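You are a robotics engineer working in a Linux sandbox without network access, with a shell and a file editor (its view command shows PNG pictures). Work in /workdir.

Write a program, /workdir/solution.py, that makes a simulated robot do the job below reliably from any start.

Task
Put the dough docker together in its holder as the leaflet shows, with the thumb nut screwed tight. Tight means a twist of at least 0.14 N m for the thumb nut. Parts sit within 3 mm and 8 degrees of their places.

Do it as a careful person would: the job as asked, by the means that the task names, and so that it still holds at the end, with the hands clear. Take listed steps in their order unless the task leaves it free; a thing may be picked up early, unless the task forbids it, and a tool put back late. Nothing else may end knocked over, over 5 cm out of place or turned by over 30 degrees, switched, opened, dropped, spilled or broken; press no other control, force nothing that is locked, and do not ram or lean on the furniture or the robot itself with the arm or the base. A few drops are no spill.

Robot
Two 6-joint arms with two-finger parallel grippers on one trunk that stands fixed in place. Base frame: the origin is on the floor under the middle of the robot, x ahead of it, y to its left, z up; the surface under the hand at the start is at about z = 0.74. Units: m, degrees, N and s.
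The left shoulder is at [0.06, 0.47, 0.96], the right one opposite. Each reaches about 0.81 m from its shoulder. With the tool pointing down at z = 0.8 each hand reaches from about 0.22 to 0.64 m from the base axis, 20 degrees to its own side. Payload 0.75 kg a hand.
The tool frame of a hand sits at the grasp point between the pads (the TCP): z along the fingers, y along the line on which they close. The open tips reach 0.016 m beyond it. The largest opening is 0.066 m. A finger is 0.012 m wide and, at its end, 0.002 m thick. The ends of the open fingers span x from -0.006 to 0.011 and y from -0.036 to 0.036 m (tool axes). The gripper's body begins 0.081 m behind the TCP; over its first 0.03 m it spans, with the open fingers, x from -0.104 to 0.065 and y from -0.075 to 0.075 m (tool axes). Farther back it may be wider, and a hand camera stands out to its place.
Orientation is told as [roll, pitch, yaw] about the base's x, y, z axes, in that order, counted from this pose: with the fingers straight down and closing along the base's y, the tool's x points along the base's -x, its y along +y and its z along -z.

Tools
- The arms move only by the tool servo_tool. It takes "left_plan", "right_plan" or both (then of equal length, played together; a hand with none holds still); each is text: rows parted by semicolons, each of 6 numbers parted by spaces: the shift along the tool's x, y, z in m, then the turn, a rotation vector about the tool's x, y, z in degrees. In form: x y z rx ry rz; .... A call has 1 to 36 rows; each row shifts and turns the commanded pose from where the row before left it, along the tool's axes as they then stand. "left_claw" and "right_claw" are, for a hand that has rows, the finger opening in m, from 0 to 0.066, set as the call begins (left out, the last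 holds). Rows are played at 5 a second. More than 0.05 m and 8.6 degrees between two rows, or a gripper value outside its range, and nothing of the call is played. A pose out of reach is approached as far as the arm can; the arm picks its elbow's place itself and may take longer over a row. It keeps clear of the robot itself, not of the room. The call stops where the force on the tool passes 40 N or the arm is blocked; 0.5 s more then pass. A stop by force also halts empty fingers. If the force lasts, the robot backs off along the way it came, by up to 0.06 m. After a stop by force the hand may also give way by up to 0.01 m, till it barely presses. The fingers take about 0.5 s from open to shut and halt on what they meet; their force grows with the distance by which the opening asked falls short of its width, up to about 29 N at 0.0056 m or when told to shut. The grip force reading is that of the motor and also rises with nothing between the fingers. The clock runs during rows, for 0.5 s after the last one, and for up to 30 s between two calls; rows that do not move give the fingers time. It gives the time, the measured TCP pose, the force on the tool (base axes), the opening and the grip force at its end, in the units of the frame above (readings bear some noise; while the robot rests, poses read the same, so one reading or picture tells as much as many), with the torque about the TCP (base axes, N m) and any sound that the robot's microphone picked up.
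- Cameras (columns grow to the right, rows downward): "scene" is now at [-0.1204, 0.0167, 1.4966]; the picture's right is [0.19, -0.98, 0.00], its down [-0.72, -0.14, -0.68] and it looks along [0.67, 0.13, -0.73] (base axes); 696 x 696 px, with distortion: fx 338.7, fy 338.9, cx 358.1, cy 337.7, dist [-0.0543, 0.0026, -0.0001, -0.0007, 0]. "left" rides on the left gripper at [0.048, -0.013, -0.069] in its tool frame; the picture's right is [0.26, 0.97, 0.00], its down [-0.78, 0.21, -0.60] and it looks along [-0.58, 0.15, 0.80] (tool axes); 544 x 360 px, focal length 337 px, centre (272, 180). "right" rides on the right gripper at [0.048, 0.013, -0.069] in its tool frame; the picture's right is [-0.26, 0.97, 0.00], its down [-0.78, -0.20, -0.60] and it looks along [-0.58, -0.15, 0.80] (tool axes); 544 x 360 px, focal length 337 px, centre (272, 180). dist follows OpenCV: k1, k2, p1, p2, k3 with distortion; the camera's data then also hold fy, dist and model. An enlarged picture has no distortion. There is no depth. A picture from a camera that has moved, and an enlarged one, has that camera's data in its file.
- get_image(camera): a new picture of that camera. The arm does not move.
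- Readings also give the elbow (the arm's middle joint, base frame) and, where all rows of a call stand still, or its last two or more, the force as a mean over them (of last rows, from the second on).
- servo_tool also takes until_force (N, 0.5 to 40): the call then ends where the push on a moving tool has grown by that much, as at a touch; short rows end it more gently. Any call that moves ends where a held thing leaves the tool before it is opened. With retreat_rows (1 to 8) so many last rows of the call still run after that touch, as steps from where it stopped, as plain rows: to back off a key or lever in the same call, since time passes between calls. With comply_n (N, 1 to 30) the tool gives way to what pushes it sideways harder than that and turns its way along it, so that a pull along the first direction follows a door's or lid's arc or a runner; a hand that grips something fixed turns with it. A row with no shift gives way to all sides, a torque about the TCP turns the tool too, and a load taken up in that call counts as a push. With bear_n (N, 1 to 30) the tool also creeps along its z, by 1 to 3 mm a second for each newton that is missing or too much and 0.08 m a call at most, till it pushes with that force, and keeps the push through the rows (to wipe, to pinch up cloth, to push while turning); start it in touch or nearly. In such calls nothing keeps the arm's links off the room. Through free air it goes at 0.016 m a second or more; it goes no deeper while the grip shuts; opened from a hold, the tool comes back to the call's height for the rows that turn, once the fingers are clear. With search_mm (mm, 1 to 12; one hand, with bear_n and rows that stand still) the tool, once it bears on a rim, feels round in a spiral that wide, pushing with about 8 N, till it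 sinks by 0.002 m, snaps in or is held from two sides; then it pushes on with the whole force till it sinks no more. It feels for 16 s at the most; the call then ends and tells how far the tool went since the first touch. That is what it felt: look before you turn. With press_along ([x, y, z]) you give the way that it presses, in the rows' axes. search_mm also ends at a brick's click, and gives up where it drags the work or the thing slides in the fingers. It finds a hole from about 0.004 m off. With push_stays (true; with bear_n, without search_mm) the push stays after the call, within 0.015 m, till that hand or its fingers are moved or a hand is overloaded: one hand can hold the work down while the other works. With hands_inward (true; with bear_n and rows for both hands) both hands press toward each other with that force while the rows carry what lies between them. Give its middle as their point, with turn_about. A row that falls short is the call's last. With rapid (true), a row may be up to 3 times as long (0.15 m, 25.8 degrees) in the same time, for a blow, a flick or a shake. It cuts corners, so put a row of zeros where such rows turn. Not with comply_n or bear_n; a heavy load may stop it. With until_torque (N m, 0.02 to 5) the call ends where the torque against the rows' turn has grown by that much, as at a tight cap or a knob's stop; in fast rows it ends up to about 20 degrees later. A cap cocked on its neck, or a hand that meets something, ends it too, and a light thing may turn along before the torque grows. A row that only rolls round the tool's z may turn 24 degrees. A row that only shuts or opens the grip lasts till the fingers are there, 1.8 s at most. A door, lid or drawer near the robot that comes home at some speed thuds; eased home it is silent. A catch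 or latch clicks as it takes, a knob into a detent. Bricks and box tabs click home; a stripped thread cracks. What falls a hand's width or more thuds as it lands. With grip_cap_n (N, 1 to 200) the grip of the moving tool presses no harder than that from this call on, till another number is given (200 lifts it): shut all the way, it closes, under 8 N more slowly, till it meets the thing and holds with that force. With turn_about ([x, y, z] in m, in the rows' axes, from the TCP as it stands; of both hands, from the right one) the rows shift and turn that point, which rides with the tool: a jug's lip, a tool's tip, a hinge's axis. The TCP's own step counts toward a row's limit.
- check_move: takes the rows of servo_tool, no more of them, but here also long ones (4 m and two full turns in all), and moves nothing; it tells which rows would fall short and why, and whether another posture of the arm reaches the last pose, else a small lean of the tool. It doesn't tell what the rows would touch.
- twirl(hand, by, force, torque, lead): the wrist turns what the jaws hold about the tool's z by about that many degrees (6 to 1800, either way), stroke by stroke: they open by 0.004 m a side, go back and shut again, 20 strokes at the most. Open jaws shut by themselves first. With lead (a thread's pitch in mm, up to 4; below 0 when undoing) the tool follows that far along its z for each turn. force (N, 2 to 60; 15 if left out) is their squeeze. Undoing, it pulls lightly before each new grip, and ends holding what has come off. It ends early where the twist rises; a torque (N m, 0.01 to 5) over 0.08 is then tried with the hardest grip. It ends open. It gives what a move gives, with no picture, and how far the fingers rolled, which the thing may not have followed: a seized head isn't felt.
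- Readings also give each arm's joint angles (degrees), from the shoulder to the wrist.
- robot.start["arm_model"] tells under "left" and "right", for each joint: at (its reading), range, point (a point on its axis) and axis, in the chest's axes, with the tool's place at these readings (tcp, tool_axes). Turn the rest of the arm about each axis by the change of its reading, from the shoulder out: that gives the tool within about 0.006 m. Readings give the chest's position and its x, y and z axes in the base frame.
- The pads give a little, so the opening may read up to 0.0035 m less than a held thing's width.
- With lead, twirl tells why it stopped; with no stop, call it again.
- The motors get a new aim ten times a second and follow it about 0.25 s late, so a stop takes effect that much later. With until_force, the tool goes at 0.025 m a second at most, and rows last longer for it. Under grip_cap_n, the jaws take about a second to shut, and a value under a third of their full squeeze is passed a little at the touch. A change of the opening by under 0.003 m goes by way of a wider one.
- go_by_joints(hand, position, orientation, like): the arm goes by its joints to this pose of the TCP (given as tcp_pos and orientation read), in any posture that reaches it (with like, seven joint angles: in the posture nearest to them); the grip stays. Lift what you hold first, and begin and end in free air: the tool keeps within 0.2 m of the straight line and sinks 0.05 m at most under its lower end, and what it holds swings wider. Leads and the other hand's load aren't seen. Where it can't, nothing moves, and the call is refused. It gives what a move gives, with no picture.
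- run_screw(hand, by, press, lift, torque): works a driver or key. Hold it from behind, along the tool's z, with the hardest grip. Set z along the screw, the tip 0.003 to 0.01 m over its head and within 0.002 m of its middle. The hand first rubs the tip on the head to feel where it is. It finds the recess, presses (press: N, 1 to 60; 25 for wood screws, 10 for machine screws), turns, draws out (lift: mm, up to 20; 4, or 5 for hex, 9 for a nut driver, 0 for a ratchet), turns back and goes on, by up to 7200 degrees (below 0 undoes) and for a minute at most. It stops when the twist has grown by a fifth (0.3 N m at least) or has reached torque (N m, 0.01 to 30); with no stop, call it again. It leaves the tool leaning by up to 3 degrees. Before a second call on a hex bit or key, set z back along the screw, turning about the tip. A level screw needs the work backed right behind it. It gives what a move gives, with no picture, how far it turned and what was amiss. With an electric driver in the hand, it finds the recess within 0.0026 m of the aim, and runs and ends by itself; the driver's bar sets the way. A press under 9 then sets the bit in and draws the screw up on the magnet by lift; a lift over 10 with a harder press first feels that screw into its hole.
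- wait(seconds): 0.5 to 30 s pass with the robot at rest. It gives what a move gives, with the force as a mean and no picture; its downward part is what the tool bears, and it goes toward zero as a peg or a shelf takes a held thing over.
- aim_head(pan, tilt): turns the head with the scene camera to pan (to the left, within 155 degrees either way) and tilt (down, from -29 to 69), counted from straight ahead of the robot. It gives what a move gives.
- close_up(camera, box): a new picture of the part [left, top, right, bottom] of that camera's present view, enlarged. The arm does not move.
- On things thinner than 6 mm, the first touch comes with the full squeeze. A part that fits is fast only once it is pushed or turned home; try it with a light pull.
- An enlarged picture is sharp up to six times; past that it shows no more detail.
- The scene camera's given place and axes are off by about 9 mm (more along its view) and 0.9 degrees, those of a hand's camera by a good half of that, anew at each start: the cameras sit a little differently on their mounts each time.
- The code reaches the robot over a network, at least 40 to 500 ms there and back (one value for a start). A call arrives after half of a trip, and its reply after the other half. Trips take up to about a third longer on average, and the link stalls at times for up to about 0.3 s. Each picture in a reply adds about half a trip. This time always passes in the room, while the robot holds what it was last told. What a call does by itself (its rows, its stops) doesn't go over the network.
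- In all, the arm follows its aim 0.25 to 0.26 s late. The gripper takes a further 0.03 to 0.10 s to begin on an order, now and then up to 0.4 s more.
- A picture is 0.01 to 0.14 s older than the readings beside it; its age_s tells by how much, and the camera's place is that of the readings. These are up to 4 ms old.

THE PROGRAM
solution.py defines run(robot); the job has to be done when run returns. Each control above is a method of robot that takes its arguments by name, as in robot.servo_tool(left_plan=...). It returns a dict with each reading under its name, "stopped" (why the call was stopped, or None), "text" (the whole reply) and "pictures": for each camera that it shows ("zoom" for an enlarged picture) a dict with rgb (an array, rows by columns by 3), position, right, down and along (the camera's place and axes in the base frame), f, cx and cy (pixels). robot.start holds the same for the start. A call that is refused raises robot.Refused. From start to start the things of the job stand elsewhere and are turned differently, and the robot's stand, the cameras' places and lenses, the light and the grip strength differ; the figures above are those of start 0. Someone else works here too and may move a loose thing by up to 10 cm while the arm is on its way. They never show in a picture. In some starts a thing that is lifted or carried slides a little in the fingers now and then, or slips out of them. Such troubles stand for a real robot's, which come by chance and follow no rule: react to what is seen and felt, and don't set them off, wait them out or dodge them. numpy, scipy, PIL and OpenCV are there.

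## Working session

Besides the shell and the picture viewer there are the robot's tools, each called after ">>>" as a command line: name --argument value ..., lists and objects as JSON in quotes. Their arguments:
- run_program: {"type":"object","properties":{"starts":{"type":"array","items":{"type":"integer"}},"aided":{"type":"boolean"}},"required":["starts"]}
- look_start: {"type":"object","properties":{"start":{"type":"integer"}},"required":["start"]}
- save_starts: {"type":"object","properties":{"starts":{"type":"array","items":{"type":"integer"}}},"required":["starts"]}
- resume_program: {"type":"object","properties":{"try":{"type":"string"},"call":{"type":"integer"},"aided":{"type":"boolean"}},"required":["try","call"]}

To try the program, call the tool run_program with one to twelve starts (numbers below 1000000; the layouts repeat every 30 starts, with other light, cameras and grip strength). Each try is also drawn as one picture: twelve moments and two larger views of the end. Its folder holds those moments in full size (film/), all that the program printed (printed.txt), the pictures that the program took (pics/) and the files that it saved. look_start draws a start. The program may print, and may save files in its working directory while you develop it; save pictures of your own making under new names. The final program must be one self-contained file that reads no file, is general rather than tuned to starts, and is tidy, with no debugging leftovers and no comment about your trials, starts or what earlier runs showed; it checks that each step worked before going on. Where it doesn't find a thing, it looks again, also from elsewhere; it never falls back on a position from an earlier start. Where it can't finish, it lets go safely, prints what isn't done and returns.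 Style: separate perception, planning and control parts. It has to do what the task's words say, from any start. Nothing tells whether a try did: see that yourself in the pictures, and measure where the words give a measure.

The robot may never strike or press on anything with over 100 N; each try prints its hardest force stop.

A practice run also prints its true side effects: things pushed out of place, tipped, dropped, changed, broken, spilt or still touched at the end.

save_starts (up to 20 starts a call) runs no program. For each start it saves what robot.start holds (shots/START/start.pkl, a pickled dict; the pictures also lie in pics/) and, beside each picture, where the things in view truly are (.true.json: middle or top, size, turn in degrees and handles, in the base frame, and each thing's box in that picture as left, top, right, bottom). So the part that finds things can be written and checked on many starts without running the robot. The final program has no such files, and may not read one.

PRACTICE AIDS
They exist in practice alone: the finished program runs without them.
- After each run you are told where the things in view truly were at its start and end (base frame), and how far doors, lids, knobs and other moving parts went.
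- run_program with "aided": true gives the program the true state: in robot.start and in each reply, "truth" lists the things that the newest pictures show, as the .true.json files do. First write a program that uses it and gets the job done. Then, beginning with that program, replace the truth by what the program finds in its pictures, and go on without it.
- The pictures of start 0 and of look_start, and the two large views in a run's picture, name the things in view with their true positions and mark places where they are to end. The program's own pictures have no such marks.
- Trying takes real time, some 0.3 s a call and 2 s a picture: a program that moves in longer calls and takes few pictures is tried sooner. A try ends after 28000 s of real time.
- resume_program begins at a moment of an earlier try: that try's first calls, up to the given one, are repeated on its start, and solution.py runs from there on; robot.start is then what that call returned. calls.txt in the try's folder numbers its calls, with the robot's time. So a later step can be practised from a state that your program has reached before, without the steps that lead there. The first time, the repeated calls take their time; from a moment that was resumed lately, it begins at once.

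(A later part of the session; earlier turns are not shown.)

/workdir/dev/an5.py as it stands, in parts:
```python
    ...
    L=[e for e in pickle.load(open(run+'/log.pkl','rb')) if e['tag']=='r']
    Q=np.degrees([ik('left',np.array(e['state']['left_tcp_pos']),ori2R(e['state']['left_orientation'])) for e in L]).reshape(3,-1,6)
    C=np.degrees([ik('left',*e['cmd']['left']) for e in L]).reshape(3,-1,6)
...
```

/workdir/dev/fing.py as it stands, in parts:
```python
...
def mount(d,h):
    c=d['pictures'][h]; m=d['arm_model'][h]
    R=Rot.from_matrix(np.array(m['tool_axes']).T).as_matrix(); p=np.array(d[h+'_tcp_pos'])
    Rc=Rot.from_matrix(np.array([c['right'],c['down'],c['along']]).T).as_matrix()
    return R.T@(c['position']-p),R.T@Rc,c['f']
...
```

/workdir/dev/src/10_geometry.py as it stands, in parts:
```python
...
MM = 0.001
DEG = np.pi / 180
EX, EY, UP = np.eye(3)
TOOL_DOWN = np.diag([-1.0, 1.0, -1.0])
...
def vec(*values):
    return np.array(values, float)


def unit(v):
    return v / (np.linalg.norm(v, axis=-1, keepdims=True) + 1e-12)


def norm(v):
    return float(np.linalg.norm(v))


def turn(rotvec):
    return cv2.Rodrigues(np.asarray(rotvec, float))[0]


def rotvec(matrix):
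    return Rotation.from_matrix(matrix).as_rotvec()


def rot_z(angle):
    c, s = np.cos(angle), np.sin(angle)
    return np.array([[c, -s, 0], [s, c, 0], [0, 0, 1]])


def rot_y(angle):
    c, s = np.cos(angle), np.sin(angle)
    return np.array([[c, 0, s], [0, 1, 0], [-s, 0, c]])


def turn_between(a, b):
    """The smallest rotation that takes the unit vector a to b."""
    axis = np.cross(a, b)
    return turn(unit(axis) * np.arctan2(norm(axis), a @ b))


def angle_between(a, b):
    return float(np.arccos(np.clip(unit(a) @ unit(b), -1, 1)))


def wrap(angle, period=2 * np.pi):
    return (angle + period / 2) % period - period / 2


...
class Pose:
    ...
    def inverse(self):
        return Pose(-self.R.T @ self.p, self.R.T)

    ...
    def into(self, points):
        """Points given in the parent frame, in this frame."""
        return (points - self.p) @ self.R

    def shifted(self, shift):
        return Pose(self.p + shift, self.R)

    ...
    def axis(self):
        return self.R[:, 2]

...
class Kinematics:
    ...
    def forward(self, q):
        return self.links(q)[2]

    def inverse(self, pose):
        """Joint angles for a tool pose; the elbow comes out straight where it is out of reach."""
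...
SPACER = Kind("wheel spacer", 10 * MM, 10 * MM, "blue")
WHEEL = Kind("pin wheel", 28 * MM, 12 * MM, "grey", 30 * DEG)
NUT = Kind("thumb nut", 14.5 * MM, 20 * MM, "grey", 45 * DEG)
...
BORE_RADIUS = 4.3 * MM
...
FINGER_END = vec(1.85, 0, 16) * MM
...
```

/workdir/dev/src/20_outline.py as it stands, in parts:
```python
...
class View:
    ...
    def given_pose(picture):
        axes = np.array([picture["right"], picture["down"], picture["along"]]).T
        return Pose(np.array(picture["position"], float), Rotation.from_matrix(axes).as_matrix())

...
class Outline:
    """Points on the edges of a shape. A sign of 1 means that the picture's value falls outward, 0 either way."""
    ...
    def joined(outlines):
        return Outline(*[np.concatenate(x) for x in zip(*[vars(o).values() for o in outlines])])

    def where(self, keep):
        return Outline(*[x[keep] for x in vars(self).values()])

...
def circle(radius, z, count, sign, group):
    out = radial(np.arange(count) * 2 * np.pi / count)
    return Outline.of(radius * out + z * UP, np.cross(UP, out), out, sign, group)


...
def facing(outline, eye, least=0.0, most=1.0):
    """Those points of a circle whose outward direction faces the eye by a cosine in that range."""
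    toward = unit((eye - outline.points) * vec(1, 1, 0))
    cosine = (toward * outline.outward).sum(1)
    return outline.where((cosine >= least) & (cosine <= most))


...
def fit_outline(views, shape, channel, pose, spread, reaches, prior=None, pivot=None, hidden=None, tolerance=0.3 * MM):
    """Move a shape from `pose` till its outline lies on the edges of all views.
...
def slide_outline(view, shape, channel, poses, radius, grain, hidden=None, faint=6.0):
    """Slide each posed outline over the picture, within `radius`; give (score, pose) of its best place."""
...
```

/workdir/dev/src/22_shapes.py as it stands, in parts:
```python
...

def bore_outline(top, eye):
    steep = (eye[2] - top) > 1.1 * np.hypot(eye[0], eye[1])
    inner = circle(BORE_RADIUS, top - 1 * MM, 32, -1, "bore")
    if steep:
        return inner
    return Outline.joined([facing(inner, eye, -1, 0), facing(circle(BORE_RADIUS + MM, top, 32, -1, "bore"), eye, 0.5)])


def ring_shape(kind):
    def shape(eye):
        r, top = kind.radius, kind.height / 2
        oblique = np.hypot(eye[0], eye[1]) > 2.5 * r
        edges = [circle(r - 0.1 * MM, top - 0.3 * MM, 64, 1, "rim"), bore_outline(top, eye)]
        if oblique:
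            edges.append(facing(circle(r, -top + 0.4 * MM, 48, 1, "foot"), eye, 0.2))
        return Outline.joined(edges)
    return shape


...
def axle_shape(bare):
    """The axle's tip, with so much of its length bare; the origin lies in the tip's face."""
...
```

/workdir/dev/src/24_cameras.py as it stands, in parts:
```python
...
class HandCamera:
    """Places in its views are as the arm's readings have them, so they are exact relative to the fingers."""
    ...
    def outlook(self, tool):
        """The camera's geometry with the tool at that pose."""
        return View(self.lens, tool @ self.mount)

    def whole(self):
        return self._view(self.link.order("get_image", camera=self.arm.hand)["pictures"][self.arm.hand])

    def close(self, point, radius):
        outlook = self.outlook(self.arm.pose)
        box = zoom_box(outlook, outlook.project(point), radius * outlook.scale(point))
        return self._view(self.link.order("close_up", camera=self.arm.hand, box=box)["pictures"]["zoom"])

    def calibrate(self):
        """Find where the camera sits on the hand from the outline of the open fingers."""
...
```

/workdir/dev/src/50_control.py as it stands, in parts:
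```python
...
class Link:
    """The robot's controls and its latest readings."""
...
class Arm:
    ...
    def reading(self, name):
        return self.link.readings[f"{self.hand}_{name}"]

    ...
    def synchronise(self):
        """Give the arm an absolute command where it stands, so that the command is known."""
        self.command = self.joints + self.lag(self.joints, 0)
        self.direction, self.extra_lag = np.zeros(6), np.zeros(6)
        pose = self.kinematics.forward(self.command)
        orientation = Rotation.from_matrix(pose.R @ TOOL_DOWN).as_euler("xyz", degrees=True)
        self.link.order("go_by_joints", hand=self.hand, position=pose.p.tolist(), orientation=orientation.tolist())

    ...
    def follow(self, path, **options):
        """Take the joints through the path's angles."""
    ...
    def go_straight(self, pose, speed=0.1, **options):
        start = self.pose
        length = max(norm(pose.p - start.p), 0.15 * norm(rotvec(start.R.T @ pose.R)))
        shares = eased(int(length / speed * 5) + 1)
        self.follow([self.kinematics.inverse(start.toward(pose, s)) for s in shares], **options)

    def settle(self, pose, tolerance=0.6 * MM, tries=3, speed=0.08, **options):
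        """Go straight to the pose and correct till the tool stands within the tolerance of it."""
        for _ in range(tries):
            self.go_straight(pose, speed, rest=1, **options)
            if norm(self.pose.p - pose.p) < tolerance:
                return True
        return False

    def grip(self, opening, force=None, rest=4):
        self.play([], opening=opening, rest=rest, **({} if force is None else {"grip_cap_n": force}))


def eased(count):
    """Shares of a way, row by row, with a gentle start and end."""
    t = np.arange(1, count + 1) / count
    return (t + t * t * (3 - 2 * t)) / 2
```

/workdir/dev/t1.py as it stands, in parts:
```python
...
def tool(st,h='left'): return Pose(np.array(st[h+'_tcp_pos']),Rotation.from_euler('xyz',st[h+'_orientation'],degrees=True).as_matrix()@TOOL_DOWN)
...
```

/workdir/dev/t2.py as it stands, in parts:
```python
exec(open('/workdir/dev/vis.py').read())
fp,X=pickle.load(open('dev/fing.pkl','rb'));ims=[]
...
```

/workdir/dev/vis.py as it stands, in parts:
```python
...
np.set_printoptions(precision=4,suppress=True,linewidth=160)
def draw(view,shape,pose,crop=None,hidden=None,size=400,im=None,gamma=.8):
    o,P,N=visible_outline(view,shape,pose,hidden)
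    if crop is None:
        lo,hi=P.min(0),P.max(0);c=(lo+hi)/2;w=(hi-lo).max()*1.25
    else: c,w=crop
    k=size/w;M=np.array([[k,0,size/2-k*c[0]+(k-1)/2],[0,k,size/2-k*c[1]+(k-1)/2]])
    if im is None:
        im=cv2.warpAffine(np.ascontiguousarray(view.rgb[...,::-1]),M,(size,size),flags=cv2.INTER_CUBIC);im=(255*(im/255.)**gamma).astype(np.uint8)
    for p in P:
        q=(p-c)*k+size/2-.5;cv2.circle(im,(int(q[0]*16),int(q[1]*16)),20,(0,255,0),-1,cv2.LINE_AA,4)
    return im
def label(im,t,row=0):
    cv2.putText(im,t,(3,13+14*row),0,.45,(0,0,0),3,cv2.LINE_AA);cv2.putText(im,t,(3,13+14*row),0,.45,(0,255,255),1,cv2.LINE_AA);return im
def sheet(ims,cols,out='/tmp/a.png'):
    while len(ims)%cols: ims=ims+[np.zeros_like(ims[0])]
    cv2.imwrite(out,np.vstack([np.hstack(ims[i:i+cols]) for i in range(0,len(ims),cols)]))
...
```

```bash
cd /workdir && cat > dev/harness.py <<'E'


# ---- DEV HARNESS ----
import pickle, time as _time
np.set_printoptions(precision=4, suppress=True, linewidth=200)
_T = {"n": 0, "t": 0.0, "out": None, "truth": []}
def note(*a):
    f = _T["out"] or open("trace.txt", "a")
    print(f"[{_T['n']:4d} {_T['t']:6.1f}]", *a, file=f, flush=True)
def mm(v): return np.round(np.asarray(v) / MM, 1)
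def dg(v): return np.round(np.asarray(v) / DEG, 1)
def show(*a, **k): pass
class Recorder:
    def __init__(s, robot):
        s.robot, s.start, s.Refused = robot, robot.start, robot.Refused
        s.f = open("replies.pkl", "wb"); s.keep("start", {}, robot.start)
    def keep(s, name, args, r):
        e = dict(r); e["pictures"] = {c: {**p, "rgb": cv2.imencode(".png", np.asarray(p["rgb"]))[1]} for c, p in r.get("pictures", {}).items()}
        pickle.dump((name, args, e), s.f); s.f.flush()
        if r.get("truth"): _T["truth"] = r["truth"]
    def __getattr__(s, name):
        def call(**k):
            _T["n"] += 1
            try: r = getattr(s.robot, name)(**k)
            except s.Refused as x:
                pickle.dump((name, k, "refused: %s" % x), s.f); note("REFUSED", name, x); raise
            _T["t"] = r.get("time", _T["t"]); s.keep(name, k, r)
            return r
        return call
_run = run
def run(robot):
    _run(Recorder(robot))
E
cat > dev/build.sh <<'E'
#!/bin/bash
# build.sh [experiment.py] : dev build into solution.py
cd /workdir
cat dev/src/*.py $1 dev/harness.py > solution.py
python3 -m py_compile solution.py
E
chmod +x dev/build.sh
cat > dev/replay.py <<'E'
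"""replay.py RUN [from to] : run the run's own solution (or --new: the present one) on the recorded replies, drawing fits."""
import sys,pickle,os,glob
args=[a for a in sys.argv[1:] if not a.startswith('--')]
run_dir=glob.glob('/workdir/runs/%s*'%args[0])[0]
lo,hi=(int(args[1]),int(args[2])) if len(args)>2 else (0,10**9)
src='/workdir/solution.py' if '--new' in sys.argv else run_dir+'/solution.py'
exec(compile(open(src).read(),src,'exec'))
exec(open('/workdir/dev/drawing.py').read())
class Done(BaseException): pass
class Player:
    class Refused(Exception): pass
    def __init__(s):
        s.it=replies(run_dir); s.start=next(s.it)[2]; _T['truth']=s.start.get('truth',[])
    def __getattr__(s,name):
        def call(**k):
            e=next(s.it,None); _T['n']+=1
            if e is None or _T['n']>hi: raise Done
            if e[0]!=name: print('DIVERGED at',_T['n'],name,'vs',e[0]); raise Done
            if isinstance(e[2],str): raise s.Refused(e[2])
            _T['t']=e[2].get('time',_T['t'])
            if e[2].get('truth'): _T['truth']=e[2]['truth']
            return e[2]
        return call
ims=[];SIZE=int(os.environ.get('SIZE',260));TAG=os.environ.get('TAG','')
def show(tag,view,shape,pose,hidden=None,text='',whole=False):
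    if lo<=_T['n']<=hi and TAG in tag:
        crop=(view.size/2,view.size.max()) if whole or os.environ.get('WHOLE') else None
        try: im=draw(view,shape,pose,crop=crop,hidden=hidden,size=SIZE)
        except Exception as x: im=cv2.resize(view.rgb[...,::-1].copy(),(SIZE,SIZE))
        ims.append(label(label(im,'%d %s'%(_T['n'],tag)),text,1))
_note=note
def note(*a):
    if lo<=_T['n']<=hi and '--quiet' not in sys.argv: _note(*a)
_T['out']=sys.stdout
try: _run(Player())
except Done: pass
finally:
    if ims: sheet(ims[-int(os.environ.get('MAX',30)):],int(os.environ.get('COLS',6)))
E
python3 - <<'E'
s=open('/workdir/dev/vis.py').read()
i=s.index('def draw')
open('/workdir/dev/drawing.py','w').write(s[i:]+'''
def replies(run_dir):
    f=open(run_dir+'/replies.pkl','rb')
    while True:
        try: name,args,r=pickle.load(f)
        except EOFError: return
        if not isinstance(r,str):
            for p in r['pictures'].values(): p['rgb']=cv2.imdecode(p['rgb'],1)
        yield name,args,r
''')
open('/workdir/dev/vis.py','w').write(s[:i]+"exec(open('/workdir/dev/drawing.py').read())\ndef note(*a): pass\ndef show(*a,**k): pass\ndef mm(v): return np.round(np.asarray(v)/MM,1)\ndef dg(v): return np.round(np.asarray(v)/DEG,1)\n")
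p='/workdir/dev/src/22_shapes.py';s=open(p).read()
old=s[s.index('def bore_outline'):s.index('def ring_shape')]
s=s.replace(old,'''def bore_outline(top, eye):
    """The bore's upper edge, and its lower one as far as that shows through."""
    upper = circle(BORE_RADIUS, top - CHAMFER, 32, 0, "bore")
    lower = circle(BORE_RADIUS, CHAMFER - top, 32, 0, "exit")
    at_upper = lower.points + (eye - lower.points) * (2 * (top - CHAMFER) / (eye[2] + top - CHAMFER))
    edges = [lower.where(np.hypot(at_upper[:, 0], at_upper[:, 1]) < BORE_RADIUS - 0.5 * MM)]
    if eye[2] - top > 1.1 * np.hypot(eye[0], eye[1]):
        return Outline.joined(edges + [upper])
    return Outline.joined(edges + [facing(upper, eye, -1, 0), facing(circle(BORE_RADIUS + CHAMFER, top, 32, 0, "bore"), eye, 0.5)])


''')
s+='''

def part_shape(kind):
    return wheel_shape if kind is WHEEL else nut_shape if kind is NUT else ring_shape(kind)
'''
s=s.replace("oblique = np.hypot(eye[0], eye[1]) > 2.5 * r","oblique = np.hypot(eye[0], eye[1]) > 2.0 * r")
open(p,'w').write(s)
E
echo "CHAMFER = 1 * MM" >> dev/src/10_geometry.py
cat > dev/xcommon.py <<'E'

def tool_axes(azimuth, tilt, flip):
    return rot_z(azimuth) @ rot_y(-tilt) @ TOOL_DOWN @ rot_z(np.pi * flip)
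def grasp_pose(kind, centre, R):
    tilt = angle_between(R[:, 2], -UP); tip = 1.5 * MM + 5 * MM * np.sin(tilt)
    hold = {WHEEL: 6 * MM, NUT: 10 * MM}.get(kind, max(5 * MM, tip + MM))
    if kind is NUT: tip += 2 * MM
    return Pose(centre + (hold - kind.height / 2) * UP - R @ (FINGER_END - UP * (hold - tip) / np.cos(tilt)), R)
def locate(cam, kind, guess, doubt, tag, yaws=False):
    view = cam.close(guess.p, kind.radius + kind.height / 3 + doubt); shape = part_shape(kind)
    ray = unit(guess.p - view.pose.p)
    poses = [Pose(guess.p + d * ray, guess.R @ rot_z(a * kind.period)) for d in (-doubt * .7, 0, doubt * .7) for a in (np.arange(6) / 6 if yaws and kind.period else [0])]
    score, pose = slide_outline(view, shape, kind.channel, poses, doubt, max(.4 * MM, doubt / 20), behind_fingers)[0]
    fit = fit_outline([view], shape, kind.channel, pose, [doubt] * 3 + [.07, .07, .2], vec(2, 1.2, .7, .5, .5) * MM, hidden=behind_fingers, tolerance=.2 * MM)
    note(tag, kind.name, round(score, 2), 'p', mm(fit.pose.p), 'axis', dg(fit.pose.axis[:2]), 'in tool', mm(view.tool.into(fit.pose.p)), dg((view.tool.R.T @ fit.pose.axis)[:2]), 'yaw', dg(wrap(fit.pose.yaw, kind.period or 1)), {k: round(v, 2) for k, v in fit.groups.items()})
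    show(tag, view, shape, fit.pose, behind_fingers)
    return fit.pose, view.tool.inverse() @ fit.pose
def locate_tip(cam, guess, doubt, bare=.1):
    view = cam.close(guess.p, 8 * MM + doubt); shape = axle_shape(bare); ray = unit(guess.p - view.pose.p)
    score, pose = slide_outline(view, shape, 'grey', [guess.shifted(d * ray) for d in (-doubt / 2, 0, doubt / 2)], doubt, .25 * MM, behind_fingers, faint=3)[0]
    fit = fit_outline([view], shape, 'grey', pose, [doubt] * 3 + [.05, .05, .001], vec(1, .6, .4, .4) * MM, hidden=behind_fingers, tolerance=.15 * MM)
    note('tip', round(score, 2), mm(fit.pose.p), dg(fit.pose.axis[:2]), {k: round(v, 2) for k, v in fit.groups.items()}); show('tip', view, shape, fit.pose, behind_fingers)
    return fit.pose
def travel(arm, pose, z=1.02):
    k = arm.kinematics; here = arm.pose
    if here.p[2] < z - .01: arm.go_straight(Pose(vec(*here.p[:2], z), here.R), .15)
    a, b = arm.joints, k.inverse(Pose(vec(*pose.p[:2], max(z, pose.p[2])), pose.R))
    arm.follow([a + s * (b - a) for s in eased(int(abs((b - a) / vec(4, 4, 4, 7, 7, 7)).max() / DEG) + 2)])
    arm.go_straight(pose, .15, rest=1)
def state(arm, t=''):
    note(t, mm(arm.pose.p), 'cmd-meas', mm(arm.kinematics.forward(arm.command).p - arm.pose.p), 'F', arm.reading('force'), 'T', arm.reading('torque'), 'w', mm(arm.opening), arm.reading('gripper_force'), 'q', dg(arm.joints))
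def truth(name, near):
    c = [t for t in _T['truth'] if t['name'] == name]
    if c: t = min(c, key=lambda t: norm(vec(*t['centre']) - near)); note('   truth', name, t['centre'], t['yaw'], t['tilt'])
def pick(arm, cam, kind, centre, az, tilt, flip, force=12, between=False):
    R = tool_axes(az, tilt, flip); g = grasp_pose(kind, centre, R)
    arm.grip(min(2 * kind.radius + .02, .066), rest=1)
    travel(arm, g.shifted(.05 * UP)); state(arm, 'hover')
    part, _ = locate(cam, kind, Pose(centre), 15 * MM, 'far', True)
    if kind.period: R = tool_axes(az + wrap(part.yaw - np.pi / 2 - az + between * kind.period / 2, kind.period), tilt, flip)
    arm.settle(grasp_pose(kind, part.p, R).shifted((kind.height + 6 * MM) * UP), MM); state(arm)
    part, _ = locate(cam, kind, part, 5 * MM, 'near')
    g = grasp_pose(kind, part.p, R); arm.settle(g); state(arm, 'at'); note('err', mm(arm.pose.p - g.p))
    part, _ = locate(cam, kind, part, 3 * MM, 'at')
    arm.grip(0, force, rest=5); state(arm, 'shut')
    part, held = locate(cam, kind, part, 4 * MM, 'shut'); truth(kind.name, centre)
    arm.go_straight(arm.pose.shifted(.04 * UP), rest=1); state(arm, 'lifted')
    part, held = locate(cam, kind, arm.pose @ held, 3 * MM, 'lifted'); truth(kind.name, part.p)
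    return held
def above(held, kind, tip, R):
    part = Pose(np.zeros(3), R) @ held
    R = turn_between(part.axis, UP) @ R
    return Pose(tip + kind.height / 2 * UP - R @ held.p, R)
def insert(arm, cam, kind, held, tip, R, depth):
    seat = above(held, kind, tip.p, R)
    side = unit(cam.outlook(seat).pose.R[:, 1] * vec(1, 1, 0))
    travel(arm, seat.shifted(.025 * UP + side * (kind.radius + .012))); state(arm, 'beside')
    cam.whole(); tip = locate_tip(cam, tip, 12 * MM)
    _, held = locate(cam, kind, arm.pose @ held, 3 * MM, 'held')
    seat = above(held, kind, tip.p, R)
    arm.settle(seat.shifted(.012 * UP), MM); state(arm, 'over')
    arm.settle(seat.shifted(.003 * UP), .5 * MM); state(arm, 'close'); note('err', mm(arm.pose.p - seat.p))
    part, _ = locate(cam, kind, arm.pose @ held, 3 * MM, 'close'); truth(kind.name, part.p)
    for d in depth:
        arm.go_straight(seat.shifted(-d * UP), .04, rest=1); state(arm, 'down %d' % (d / MM)); note('err', mm(arm.pose.p - seat.p + d * UP))
        part, _ = locate(cam, kind, arm.pose @ held, 3 * MM, 'down'); truth(kind.name, part.p)
    return tip
def release(arm, cam, kind):
    arm.grip(min(2 * kind.radius + .015, .066), rest=5); state(arm, 'open'); note([l for l in arm.link.readings['text'].split('\n') if 'sound' in l.lower() or 'thud' in l.lower()])
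    cam.whole(); truth(kind.name, arm.pose.p)
    arm.go_straight(Pose(vec(*arm.pose.p[:2], 1.0), arm.pose.R))
E
cat > dev/x1.py <<'E'
def run(robot):
    link = Link(robot); L, Rr = Arm(link, 'left'), Arm(link, 'right'); cam = HandCamera(link, L)
    L.synchronise(); Rr.synchronise(); note(cam.calibrate(), mm(cam.mount.p - cam.given_mount.p))
    travel(Rr, Pose(vec(.3, -.45, 1.05), TOOL_DOWN))
    tip = Pose(vec(.4, .17, .933))
    for kind, c, az, tilt, flip, depth, between in [(SPACER, (.327, .273, .745), -20, 25, 1, (8, 20), 0), (WHEEL, (.369, .412, .746), -20, 25, 1, (8, 20, 55), 0), (WHEEL, (.509, .425, .746), -20, 20, 1, (8, 20, 55), 1)]:
        held = pick(L, cam, kind, vec(*c), az * DEG, tilt * DEG, flip, between=between)
        tip = insert(L, cam, kind, held, Pose(tip.p), tool_axes(-25 * DEG, tilt * DEG, flip), vec(*depth) * MM)
        release(L, cam, kind)
E
dev/build.sh "dev/xcommon.py dev/x1.py"
```

```text
(no output)
```

>>> run_program --starts '[0]' --aided true

```text
start 0: the program ran to its end; ended at 191 s after 125 calls; force stops 0; side effects: none; picture: runs/009_start0/film.png
truly, at the start (base frame, m): end bush middle [0.599, -0.159, 0.745], turned 2.0 degrees; pin wheel middle [0.222, 0.221, 0.746], turned -2.0 degrees; wheel spacer middle [0.269, 0.471, 0.745], turned 8.0 degrees; pin wheel middle [0.369, 0.412, 0.746], turned 83.0 degrees; wheel spacer middle [0.327, 0.273, 0.745], turned -48.0 degrees; pin wheel middle [0.453, 0.236, 0.746], turned 40.0 degrees; wheel spacer middle [0.38, -0.11, 0.745], turned 77.0 degrees; pin wheel middle [0.509, 0.425, 0.746], turned -175.0 degrees; wheel spacer middle [0.267, 0.095, 0.745], turned -99.0 degrees; pin wheel middle [0.542, 0.229, 0.746], turned 96.0 degrees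; wheel spacer middle [0.513, 0.055, 0.745], turned 0.0 degrees; pin wheel middle [0.233, 0.309, 0.746], turned -74.0 degrees; end bush middle [0.255, -0.132, 0.745], turned -15.0 degrees; thumb nut middle [0.319, -0.024, 0.75], turned -105.0 degrees; docker frame middle [0.4, 0.074, 0.842], turned -90.0 degrees; flower batter mould middle [0.375, -0.29, 0.759], turned -110.0 degrees
truly, at the end (base frame, m): end bush middle [0.599, -0.159, 0.745], turned 2.0 degrees; pin wheel middle [0.222, 0.221, 0.746], turned -2.0 degrees; wheel spacer middle [0.269, 0.471, 0.745], turned 8.0 degrees; pin wheel middle [0.369, 0.412, 0.746], turned 83.0 degrees; wheel spacer middle [0.327, 0.273, 0.745], turned -48.0 degrees; pin wheel middle [0.453, 0.236, 0.746], turned 40.0 degrees; wheel spacer middle [0.38, -0.11, 0.745], turned 77.0 degrees; pin wheel middle [0.509, 0.425, 0.746], turned -175.0 degrees; wheel spacer middle [0.267, 0.095, 0.745], turned -99.0 degrees; pin wheel middle [0.542, 0.229, 0.746], turned 96.0 degrees; wheel spacer middle [0.513, 0.055, 0.745], turned 0.0 degrees; pin wheel middle [0.233, 0.309, 0.746], turned -74.0 degrees; end bush middle [0.255, -0.132, 0.745], turned -15.0 degrees; thumb nut middle [0.319, -0.024, 0.75], turned -105.0 degrees; docker frame middle [0.4, 0.074, 0.842], turned -90.0 degrees; heart batter mould middle [0.287, -0.38, 0.759], turned -82.0 degrees
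```

```bash
cd /workdir; head -50 runs/009_start0/trace.txt | cut -c1-230; python3 dev/replay.py 009 0 60 --quiet
```

```text
[   3    1.6] True [ 0.9 -0.4 -6.5]
[   9   19.0] hover [318.8 275.3 807.5] cmd-meas [-1.3  1.4 -0.9] F [0.3, 0.0, 1.6] T [0.05, 0.0, 0.06] w 40.2 0.0 q [-42.6  18.5 132.1  56.3  11.  102.9]
[  10   19.0] far wheel spacer 0.99 p [327.5 275.7 752. ] axis [0.6 0.9] in tool [-16.7  -4.9  53.7] [24.3 -0.6] yaw -0.1 {'rim': 1.0, 'bore': 1.0, 'exit': 0.22}
[  13   22.0]  [320.8 277.5 784.3] cmd-meas [ 2.9 -1.9 -2.2] F [-2.2, 1.6, 1.2] T [-0.06, 0.02, 0.0] w 40.2 0.0 q [-41.9  23.8 132.5  88.1   8.9  71.7]
[  14   22.0] near wheel spacer 0.97 p [329.1 275.4 751.6] axis [0.8 1.4] in tool [-7.3 -2.4 33.1] [24.4 -1.2] yaw -0.0 {'rim': 1.0, 'bore': 1.0, 'exit': 0.91}
[  17   25.4] at [321.5 277.8 778.2] cmd-meas [  5.3  -1.2 -12.6] F [-0.7, 1.6, 1.3] T [0.04, -0.06, 0.06] w 40.2 0.0 q [-41.9  25.3 132.3  95.    9.1  64.5]
[  17   25.4] err [-0.3 -0.2 14.3]
[  18   25.4] at wheel spacer 0.97 p [329.1 275.2 751.5] axis [0.7 1.5] in tool [-4.8 -1.8 27.8] [24.2 -1.5] yaw -0.0 {'rim': 1.0, 'bore': 1.0, 'exit': 0.92}
[  19   29.3] shut [322.7 277.2 778.3] cmd-meas [  4.1  -0.6 -12.7] F [0.2, 1.0, 1.3] T [-0.05, 0.03, 0.03] w 0.0 0.1 q [-41.8  25.4 132.2  96.6   9.1  62.7]
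[  20   29.3] shut wheel spacer 0.99 p [329.5 275.3 751.4] axis [0.8 1.6] in tool [-5.9 -1.9 27.2] [24.4 -1.4] yaw -0.0 {'rim': 1.0}
[  20   29.3]    truth wheel spacer [0.327, 0.273, 0.745] -48.0 0
[  21   31.0] lifted [324.4 278.4 833.4] cmd-meas [ 5.3 -4.  -3. ] F [-0.6, 0.4, -2.9] T [-0.1, -0.07, -0.02] w 0.0 0.1 q [-41.4  13.4 130.8  36.6  15.1 123.2]
[  22   31.0] lifted wheel spacer 0.56 p [327.8 277.7 804.7] axis [0.8 1.9] in tool [-9.8 -2.2 27.6] [24.3 -1.3] yaw 0.8 {'rim': 0.5}
[  22   31.0]    truth wheel spacer [0.327, 0.273, 0.745] -48.0 0
[  25   36.6] beside [ 374.9  173.1 1006.5] cmd-meas [ -1.   -2.5 -15.5] F [-0.1, -0.6, 1.5] T [0.06, 0.08, 0.05] w 0.0 0.0 q [-48.   11.8  92.1  12.7  53.4 151.8]
[  27   36.6] tip 0.86 [398.3 171.8 933. ] [-1.6  0.8] {'face': 0.97, 'flanks': 1.0, 'cone': 0.88}
[  28   36.6] held wheel spacer 0.21 p [381.2 169.3 979.4] axis [0.2 0.3] in tool [-5.9 -0.3 27.5] [24.5 -1. ] yaw -5.9 {'rim': 0.35}
[  31   40.6] over [390.9 174.6 985.9] cmd-meas [ -0.6  -2.8 -11.6] F [0.0, -0.4, 1.4] T [0.03, -0.03, 0.0] w 0.0 0.0 q [-45.8  14.8  92.3  11.8  50.2 153.7]
[  34   43.6] close [390.4 174.4 978.7] cmd-meas [ -0.2  -2.5 -13.3] F [0.3, 0.3, 2.6] T [0.08, 0.1, 0.0] w 0.0 0.0 q [-45.8  15.2  93.3  11.9  48.9 153.3]
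[  34   43.6] err [-1.8  0.6 13.4]
[  35   43.6] close wheel spacer 0.06 p [392.9 170.2 950. ] axis [ 0.7 -0. ] in tool [-9.7  1.5 27.9] [24.5 -0.6] yaw -5.8 {'rim': 0.43}
[  35   43.6]    truth wheel spacer [0.327, 0.273, 0.745] -48.0 0
[  36   45.1] down 8 [390.6 173.9 969.2] cmd-meas [ -0.6  -2.  -14.8] F [0.8, -1.3, 1.4] T [0.09, 0.09, 0.05] w 0.0 0.0 q [-45.9  15.8  94.5  12.3  47.1 152.7]
[  36   45.1] err [-1.6  0.1 11.9]
[  37   45.1] down wheel spacer 0.05 p [396.5 169.4 939.7] axis [0.5 0.4] in tool [-6.7  0.5 29.7] [24.3 -0.9] yaw -5.8 {'rim': 0.08}
[  37   45.1]    truth wheel spacer [0.327, 0.273, 0.745] -48.0 0
[  38   46.6] down 20 [390.4 172.6 956.1] cmd-meas [ -0.5  -0.7 -13.7] F [0.9, 0.4, 1.7] T [0.04, 0.08, 0.03] w 0.0 0.0 q [-46.   16.8  95.8  12.9  44.8 151.8]
[  38   46.6] err [-1.8 -1.2 10.8]
[  39   46.6] down wheel spacer 0.06 p [393.  168.2 927.4] axis [0.5 0.3] in tool [-9.1  1.7 27.6] [24.4 -0.8] yaw -5.8 {'rim': 0.3}
[  39   46.6]    truth wheel spacer [0.327, 0.273, 0.745] -48.0 0
[  40   48.5] open [390.1 173.2 954.2] cmd-meas [ -0.2  -1.3 -11.8] F [0.8, -0.8, 2.1] T [0.08, 0.07, 0.02] w 35.1 0.1 q [-46.   16.8  96.2  13.1  44.3 151.5]
[  40   48.5] []
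[  41   48.5]    truth wheel spacer [0.327, 0.273, 0.745] -48.0 0
[  47   70.0] hover [358.2 416.6 818.7] cmd-meas [  1.6  -0.5 -12.1] F [1.4, 0.1, 1.1] T [-0.09, 0.06, -0.04] w 65.9 0.0 q [  -6.5   12.8  136.6  -41.6    8.3 -126.9]
[  48   70.0] far pin wheel 0.74 p [367.5 409.9 752.5] axis [0.9 1.6] in tool [-18.5   1.9  64.8] [24.3 -1.7] yaw -4.6 {'rim': 0.5, 'bore': 1.0, 'exit': 0.67, 'pins': 0.67}
[  51   74.1]  [360.9 415.6 794.3] cmd-meas [  5.6   2.  -11.6] F [-1.3, 1.2, 0.9] T [-0.04, 0.02, -0.05] w 65.9 0.1 q [ -1.9  20.  134.7 -72.1  13.5 -78.8]
[  52   74.1] near pin wheel 0.63 p [368.9 409.7 751.4] axis [0.8 1.8] in tool [-9.6 -1.1 42.8] [23.4 -1.7] yaw -4.6 {'rim': 0.75, 'bore': 0.91, 'exit': 0.42, 'pins': 0.77}
[  55   77.8] at [362.8 413.  775. ] cmd-meas [ -1.3   1.5 -12.9] F [1.0, -0.8, 1.4] T [0.11, 0.01, 0.02] w 65.9 0.0 q [ -1.7  25.1 134.5 -93.7  13.9 -56.5]
[  55   77.8] err [-0.1 -0.8 12.2]
[  56   77.8] at pin wheel 0.62 p [370.1 410.1 751.1] axis [0.6 1.7] in tool [-4.2 -3.3 24.8] [23.9 -0.9] yaw -4.6 {'rim': 0.79, 'bore': 1.0, 'exit': 0.29, 'pins': 0.8}
[  57   82.5] shut [359.1 412.9 773.4] cmd-meas [  2.4   1.6 -11.3] F [-0.2, -0.1, -0.1] T [0.01, 0.0, 0.03] w 0.0 4.9 q [ -1.7  25.2 134.8 -92.   13.9 -58.3]
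[  58   82.5] shut pin wheel 0.69 p [369.7 410.2 750.5] axis [1.3 1.8] in tool [-1.1 -5.7 24.9] [23.9 -0.8] yaw -4.6 {'rim': 0.76, 'bore': 1.0, 'pins': 0.8}
[  58   82.5]    truth pin wheel [0.369, 0.412, 0.746] 83.0 0
[  59   84.2] lifted [359.9 411.2 828.2] cmd-meas [ 6.7  1.1 -3.9] F [0.1, -0.6, -2.8] T [0.05, -0.07, 0.07] w 0.0 4.3 q [  -1.7   12.6  133.4  -47.7   19.8 -104.6]
[  60   84.2] lifted pin wheel 0.1 p [369.1 406.8 804.9] axis [0.2 2.1] in tool [-1.5 -3.5 25.4] [23.   0.1] yaw -5.2 {'rim': 0.17, 'bore': 0.18, 'pins': 0.16}
[  60   84.2]    truth pin wheel [0.369, 0.412, 0.746] 83.0 0
[  64  102.9] beside [ 351.   183.2 1002.4] cmd-meas [ -1.8  -4.4 -15.6] F [-0.2, 0.1, 2.6] T [0.09, 0.09, 0.01] w 0.0 5.0 q [-48.9   8.2  96.8  11.   53.5 151.4]
[  66  102.9] tip 0.77 [398.1 172.9 933.4] [0.3 1.3] {'face': 1.0, 'flanks': 0.86, 'cone': 0.84}
[  67  102.9] held pin wheel 0.15 p [363.2 180.2 974.6] axis [-2.6  2.1] in tool [-0.8 -4.2 30.4] [20.1 -0.2] yaw 5.1 {'rim': 0.18, 'bore': 0.28, 'exit': 0.5, 'pins': 0.12}
[  70  106.8] over [387.5 173.6 991.6] cmd-meas [ -1.8  -2.2 -14.6] F [1.0, -0.8, 2.4] T [0.03, 0.1, 0.0] w 0.0 4.5 q [-45.2  16.2  88.2   8.   56.6 156.5]
```

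View /tmp/a.png

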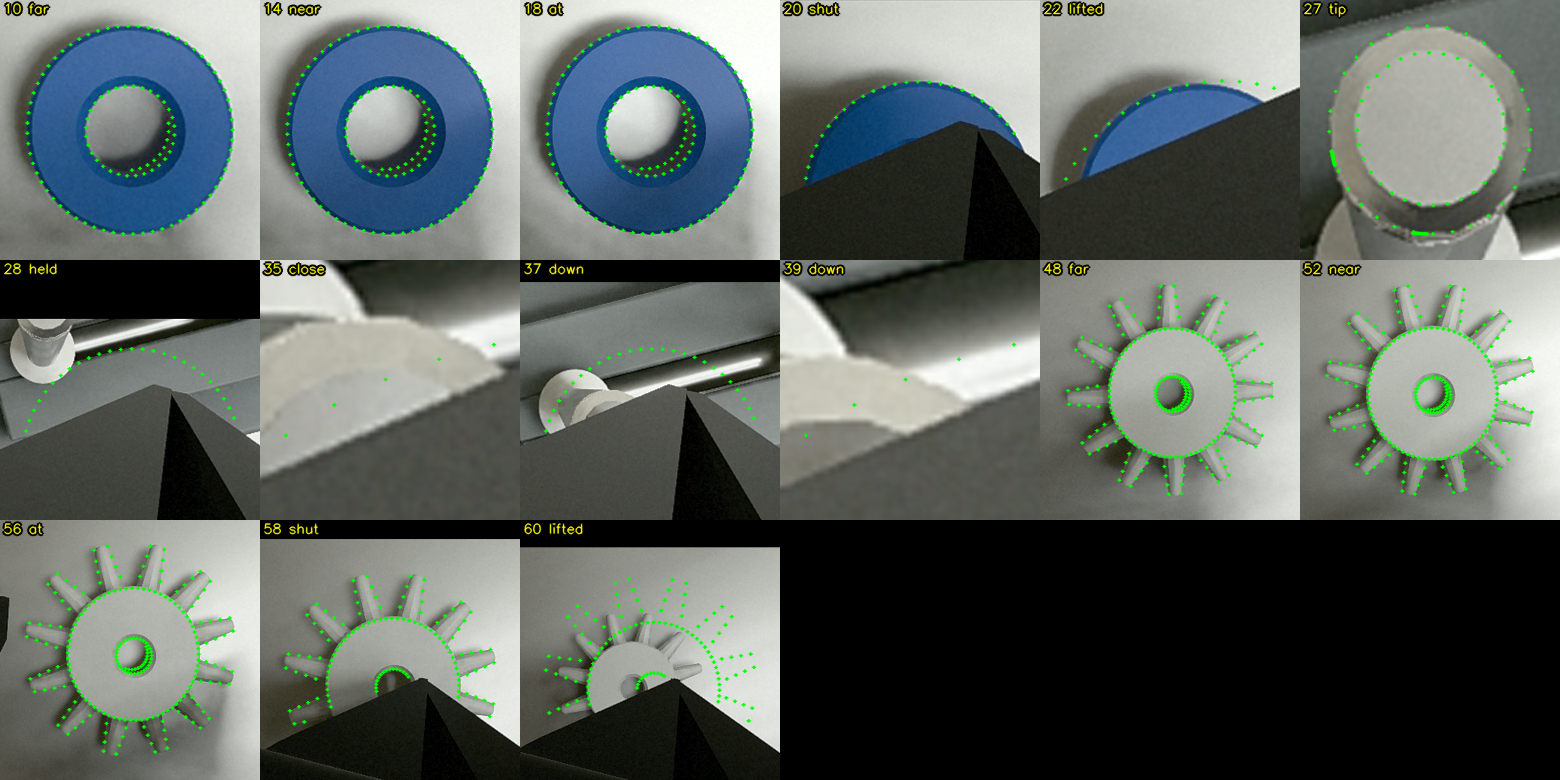

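```bash
cd /workdir && cat > dev/t3.py <<'E'
exec(open('/workdir/dev/vis.py').read())
import sys
it=replies(glob.glob('runs/%s*'%sys.argv[1])[0]);S=next(it)[2]
class Rb: start=S
l=Link(Rb());A=Arm(l,'left');K=A.kinematics;cmd=A.pose;prev=A.joints;n=0
for name,a,r in it:
    n+=1
    if 'left_tcp_pos' not in r: continue
    l.readings=r
    if name=='go_by_joints' and a['hand']=='left':
        cmd=Pose(vec(*a['position']),Rotation.from_euler('xyz',a['orientation'],degrees=True).as_matrix()@TOOL_DOWN);print(r['text'][:1500])
    elif 'left_plan' in a:
        for row in a['left_plan'].split(';'):
            x=np.array(row.split(),float);cmd=cmd@Pose(x[:3],turn(x[3:]*DEG))
    else: continue
    if n<64: print(n,dg(A.joints),np.round((A.joints-prev)/DEG,1),'lag',np.round((K.inverse(cmd)-A.joints)/DEG,2),mm(cmd.p-A.pose.p),dg(rotvec(cmd.R@A.pose.R.T)))
    prev=A.joints
E
python3 dev/t3.py 009; cat dev/an5.py; grep gbj -A3 runs/006_start0/trace.txt | cut -c1-250; tail -8 runs/006_start0/trace.txt | head -1
```

```text
time: 0.8
left_tcp_pos: [0.3018, 0.1854, 1.0776]
left_orientation: [0.5, 0.4, 0.0]
left_force: [-0.1, -0.3, -0.2]
left_torque: [-0.04, -0.07, 0.01]
left_width: 0.0659
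left_gripper_force: 0.0
left_joint angles: [49.6, 3.3, 0.0, 82.7, 0.1, 94.7, 49.5]
left_elbow: [0.1101, 0.4119, 1.2557]
right_tcp_pos: [0.3312, -0.1243, 1.0468]
right_orientation: [-0.6, 0.5, 0.0]
right_force: [-0.1, 1.2, 1.2]
right_torque: [-0.04, 0.01, 0.01]
right_width: 0.0659
right_gripper_force: 0.2
right_joint angles: [51.8, 16.5, 0.0, 70.4, 0.1, 93.8, 51.8]
right_elbow: [0.1479, -0.3581, 1.231]
chest position: [-0.0001, -0.0, 0.9599]
chest axes: [[1.0, 0.0, 0.0], [0.0, 1.0, 0.0], [0.0, 0.0, 1.0]]
head pan, tilt: [10.9, 47.2]
1 [-49.6  14.5  71.4   0.   94.7 -49.6] [0. 0. 0. 0. 0. 0.] lag [ 0.   -1.08 -0.15 -0.   -0.15  0.  ] [-0.9  1.   7.8] [-1.1 -0.9 -0. ]
6 [-49.6  14.5  71.4  -0.1  94.8 -49.6] [ 0.   0.  -0.1 -0.1  0.1  0. ] lag [-0.03 -1.09 -0.08  0.08 -0.27 -0.02] [-0.7  0.9  7.5] [-1.1 -1.   0. ]
7 [-43.3  -7.6 107.3  10.4  59.2 134.2] [  6.3 -22.1  35.9  10.5 -35.6 183.8] lag [ 0.33 -1.22  0.24  0.06 -0.54  0.49] [0.6 2.  6.1] [-0.8 -1.2 -0.2]
8 [-42.6  -9.3 110.5  11.4  56.  152.8] [ 0.7 -1.7  3.1  1.  -3.2 18.6] lag [ 0.26 -1.61  0.69  0.14 -0.96  0.31] [-0.3  2.3  5.9] [-1.1 -1.5 -0.2]
9 [-42.6  18.5 132.1  56.3  11.  102.9] [  0.   27.9  21.6  45.  -45.  -49.9] lag [ 0.32 -0.09  0.49  0.99 -0.68 -0.44] [-1.3  1.4 -0.9] [-0.2  0.1 -0.4]
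11 [-41.9  23.3 132.7  83.4   8.8  76.1] [  0.6   4.8   0.6  27.   -2.2 -26.8] lag [  0.28   1.18   0.47  11.02  -0.35 -10.6 ] [-1.3  1.8 -6.1] [-0.   0.1 -0.3]
12 [-41.9  23.5 132.8  85.9   8.8  73.7] [ 0.   0.2  0.1  2.5 -0.  -2.4] lag [-0.21  1.2   0.36  8.54  0.52 -8.26] [-1.3  2.  -5.8] [ 0.6 -0.2 -0.4]
13 [-41.9  23.8 132.5  88.1   8.9  71.7] [ 0.1  0.3 -0.3  2.3  0.1 -2. ] lag [-0.33  0.94 -0.39  6.25  0.72 -6.26] [ 2.9 -1.9 -2.2] [ 0.2 -0.8 -0.1]
15 [-41.6  25.  132.3  96.7   8.9  62.8] [ 0.3  1.3 -0.1  8.6  0.1 -8.9] lag [ -0.03   3.72  -0.48  19.09   1.52 -18.85] [  3.1  -0.5 -14.4] [ 0.4 -0.6 -0.3]
16 [-41.9  25.2 132.3  96.5   9.1  63.3] [-0.3  0.2 -0.  -0.2  0.2  0.5] lag [ -0.06   3.51  -0.54  19.34   1.29 -19.32] [  3.4  -2.1 -13.1] [-0.1 -0.7 -0.2]
17 [-41.9  25.3 132.3  95.    9.1  64.5] [-0.   0.  -0.  -1.4 -0.   1.2] lag [  0.28   3.49  -0.57  20.78   1.31 -20.57] [  5.3  -1.2 -12.6] [-0.2 -0.9 -0.1]
19 [-41.8  25.4 132.2  96.6   9.1  62.7] [ 0.1  0.1 -0.1  1.6 -0.1 -1.8] lag [  0.16   3.4   -0.46  19.2    1.38 -18.76] [  4.1  -0.6 -12.7] [ 0.2 -0.8 -0.3]
21 [-41.4  13.4 130.8  36.6  15.1 123.2] [  0.4 -12.   -1.4 -60.    6.1  60.5] lag [-0.1   1.28  0.14 10.03 -2.32 -9.76] [ 5.3 -4.  -3. ] [-0.9 -1.7 -0.4]
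23 [-41.5  -9.5 109.1  10.3  57.3 152.6] [ -0.1 -22.9 -21.7 -26.2  42.2  29.4] lag [-0.02 -0.87  1.32  0.7  -2.33 -0.15] [ 1.5  0.  -0.2] [-0.8 -1.8 -0.4]
24 [-47.8  10.5  88.4  11.7  58.7 153. ] [ -6.3  20.  -20.7   1.4   1.4   0.4] lag [-0.6   0.64  1.28  1.49 -2.72 -1.09] [ 2.2 -4.5 -8.7] [-0.1 -1.3 -0.5]
25 [-48.   11.8  92.1  12.7  53.4 151.8] [-0.2  1.2  3.7  1.  -5.3 -1.2] lag [-0.74  0.95  2.02  1.69 -2.8  -1.82] [ -1.   -2.5 -15.5] [ 0.4 -0.6 -0.2]
29 [-45.3  14.7  92.3  11.9  50.2 154.2] [ 2.6  2.9  0.2 -0.8 -3.2  2.4] lag [-0.52  0.85  1.6   1.58 -2.51 -1.46] [ -0.   -1.7 -12.6] [ 0.4 -0.7 -0.2]
30 [-45.5  14.8  92.4  12.1  50.2 153.5] [-0.2  0.1  0.1  0.2 -0.  -0.7] lag [-0.65  0.79  1.55  1.38 -2.48 -1.16] [ -1.   -2.9 -12. ] [ 0.3 -0.7 -0.6]
31 [-45.8  14.8  92.3  11.8  50.2 153.7] [-0.2  0.1 -0.  -0.3  0.1  0.2] lag [-0.71  0.74  1.59  1.71 -2.57 -1.63] [ -0.6  -2.8 -11.6] [ 0.2 -0.9 -0.3]
32 [-45.8  15.1  93.3  11.8  48.9 153.5] [ 0.   0.3  1.   0.  -1.4 -0.2] lag [-0.73  1.03  1.73  2.03 -2.8  -1.95] [ -0.4  -2.4 -14.1] [ 0.4 -0.9 -0.2]
33 [-45.8  15.2  93.2  11.9  49.  153.4] [-0.   0.1 -0.1  0.1  0.1 -0.1] lag [-0.68  0.96  1.79  1.94 -2.93 -1.85] [ -0.3  -2.4 -13.8] [ 0.3 -0.9 -0.3]
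34 [-45.8  15.2  93.3  11.9  48.9 153.3] [-0.   0.   0.1  0.  -0.1 -0. ] lag [-0.68  0.96  1.69  1.92 -2.83 -1.82] [ -0.2  -2.5 -13.3] [ 0.3 -0.9 -0.3]
36 [-45.9  15.8  94.5  12.3  47.1 152.7] [-0.   0.6  1.1  0.4 -1.8 -0.6] lag [-0.63  1.08  1.83  1.97 -2.99 -1.88] [ -0.6  -2.  -14.8] [ 0.3 -0.8 -0.3]
38 [-46.   16.8  95.8  12.9  44.8 151.8] [-0.2  1.   1.3  0.6 -2.3 -0.9] lag [-0.47  0.94  1.79  1.94 -2.85 -1.73] [ -0.5  -0.7 -13.7] [ 0.3 -0.8 -0.3]
40 [-46.   16.8  96.2  13.1  44.3 151.5] [-0.  -0.   0.4  0.2 -0.5 -0.3] lag [-0.46  0.95  1.37  1.72 -2.37 -1.41] [ -0.2  -1.3 -11.8] [ 0.4 -0.7 -0.4]
42 [-46.   13.4  88.   10.3  55.4 155.1] [ 0.  -3.4 -8.2 -2.8 11.1  3.6] lag [-0.51 -1.63  1.96  1.03 -2.64 -1.04] [-2.3 -0.6  4. ] [-1.4 -2.  -0.3]
43 [-46.   13.1  88.   10.1  55.5 155.1] [ 0.  -0.3 -0.1 -0.2  0.1  0. ] lag [-0.53 -1.31  2.01  1.23 -2.73 -1.05] [-1.8 -0.7  1.4] [-1.1 -2.  -0.3]
44 [-26.1  -0.1  98.5   0.9  57.5   1. ] [  19.9  -13.2   10.5   -9.2    2.1 -154.1] lag [-0.66 -1.32  2.45  1.1  -2.81 -1.44] [-2.9  0.  -3.3] [-0.3 -1.7  0.4]
45 [  -6.3  -13.3  111.6   -7.1   57.6 -159.8] [  19.7  -13.3   13.1   -8.     0.1 -160.8] lag [-0.74 -0.98  2.43  0.65 -3.18 -0.86] [-1.2 -1.3 -6.5] [ 0.2 -1.6  0.3]
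46 [  -5.9  -13.4  111.8   -7.5   57.5 -163.3] [ 0.4 -0.1  0.2 -0.4 -0.2 -3.5] lag [-0.72 -1.18  2.56  0.84 -3.03 -0.98] [-2.4 -0.5 -6.6] [ 0.3 -1.6  0.4]
47 [  -6.5   12.8  136.6  -41.6    8.3 -126.9] [ -0.6  26.3  24.8 -34.1 -49.2  36.5] lag [ -0.47   3.05   0.12 -17.28  -2.63  17.89] [  1.6  -0.5 -12.1] [ 0.7 -0.3 -0.6]
49 [ -2.   20.1 134.9 -74.9  14.1 -76.3] [  4.5   7.2  -1.7 -33.3   5.7  50.6] lag [  0.22   3.2   -0.48 -13.66  -0.75  14.86] [  5.3   1.9 -11.4] [ 0.5 -0.9 -0.4]
50 [ -2.   20.  135.  -74.6  13.9 -76.2] [ 0.1 -0.   0.1  0.3 -0.2  0.1] lag [  0.21   3.22   0.19 -13.96  -1.17  14.71] [  0.1   3.4 -13.8] [ 0.7 -0.1  0.1]
51 [ -1.9  20.  134.7 -72.1  13.5 -78.8] [ 0.1 -0.  -0.3  2.4 -0.4 -2.6] lag [  0.14   3.24  -0.34 -16.41  -1.08  17.36] [  5.6   2.  -11.6] [ 0.5 -1.1 -0.2]
53 [ -2.5  25.1 134.7 -94.4  13.3 -56.1] [ -0.6   5.1  -0.  -22.3  -0.2  22.7] lag [  0.28   3.05  -0.48 -12.75   0.61  13.8 ] [  3.9   1.3 -10.9] [ 0.2 -0.7 -0.3]
54 [ -2.2  25.1 134.4 -92.9  13.6 -57.4] [ 0.3  0.  -0.3  1.5  0.3 -1.2] lag [  0.37   3.    -0.33 -14.28   0.58  15.03] [  4.3   2.  -10.7] [ 0.1 -1.   0.1]
55 [ -1.7  25.1 134.5 -93.7  13.9 -56.5] [ 0.5 -0.   0.2 -0.8  0.3  0.8] lag [  0.07   3.02   0.24 -13.44   0.3   14.18] [ -1.3   1.5 -12.9] [ 0.4 -0.2 -0.1]
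57 [ -1.7  25.2 134.8 -92.   13.9 -58.3] [ 0.   0.1  0.3  1.7  0.  -1.7] lag [  0.07   2.96  -0.03 -15.12   0.25  15.92] [  2.4   1.6 -11.3] [ 0.5 -0.9 -0.1]
59 [  -1.7   12.6  133.4  -47.7   19.8 -104.6] [  0.  -12.5  -1.4  44.4   5.9 -46.4] lag [ 0.02  1.33  0.31 -8.32 -2.65  9.06] [ 6.7  1.1 -3.9] [ 0.3 -2.3 -0. ]
61 [  -1.2  -11.5  111.1  -17.4   61.5 -142. ] [  0.4 -24.1 -22.3  30.3  41.7 -37.4] lag [-0.42 -1.16  1.19  0.4  -2.12  0.32] [0.3 0.  0.5] [ 0.6 -2.1 -0.2]
62 [-25.4  -2.4 100.7  -3.1  61.7   9.5] [-24.1   9.  -10.3  14.3   0.2 151.5] lag [-0.84  0.59  1.27  0.88 -2.92 -0.44] [ 3.4 -4.2 -8.3] [ 0.2 -1.3 -0.4]
63 [-48.8   6.9  92.3  10.5  59.4 151.9] [-23.5   9.3  -8.5  13.6  -2.3 142.4] lag [-0.75  0.55  1.41  1.18 -2.65 -0.55] [ 0.4 -4.9 -9. ] [ 0.  -1.1 -1. ]
import sys; sys.path.insert(0,'dev')
from lib import *; from plot import panel
S=[[[] for j in range(6)] for k in range(3)]
for run in sys.argv[1:]:
    L=[e for e in pickle.load(open(run+'/log.pkl','rb')) if e['tag']=='r']
    Q=np.degrees([ik('left',np.array(e['state']['left_tcp_pos']),ori2R(e['state']['left_orientation'])) for e in L]).reshape(3,-1,6)
    C=np.degrees([ik('left',*e['cmd']['left']) for e in L]).reshape(3,-1,6)
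    for k in range(3):
        for j in range(6): S[k][j].append((C[k,:33,j]-C[k,8,j],Q[k,:33,j]-C[k,8,j]))
        print(np.round((C-Q)[k,[16,32,33,34,35,36]],2).tolist())
cv2.imwrite('/tmp/a.png',np.vstack([np.hstack([panel(S[k][j],title='q%d'%j) for j in range(6)]) for k in range(3)]))
33 gbj left 26.6 [0.3996, 0.1723, 0.9588] [-0.3, 28.7, 160.2] F [-0.6, 0.0, 0.6] T [-0.03, -0.03, 0.03] w 0.0659 0.1 q [46.9, 5.7, 0.0, 107.7, -19.4, 42.4, -141.3] 
: [0.0, -0.03, -0.02]
right_width: 0.0659
right_gripper_force: 0.1
--
34 gbj left 27.4 [0.3981, 0.175, 0.9628] [-1.4, 27.1, 159.7] F [-0.8, 0.1, -1.7] T [-0.1, -0.06, -0.01] w 0.0659 0.0 q [46.9, 5.7, 0.0, 106.3, -18.4, 45.5, -142.8] 
: [-0.03, 0.04, 0.01]
right_width: 0.0659
right_gripper_force: 0.0
: [-0.03, 0.04, 0.01]
```

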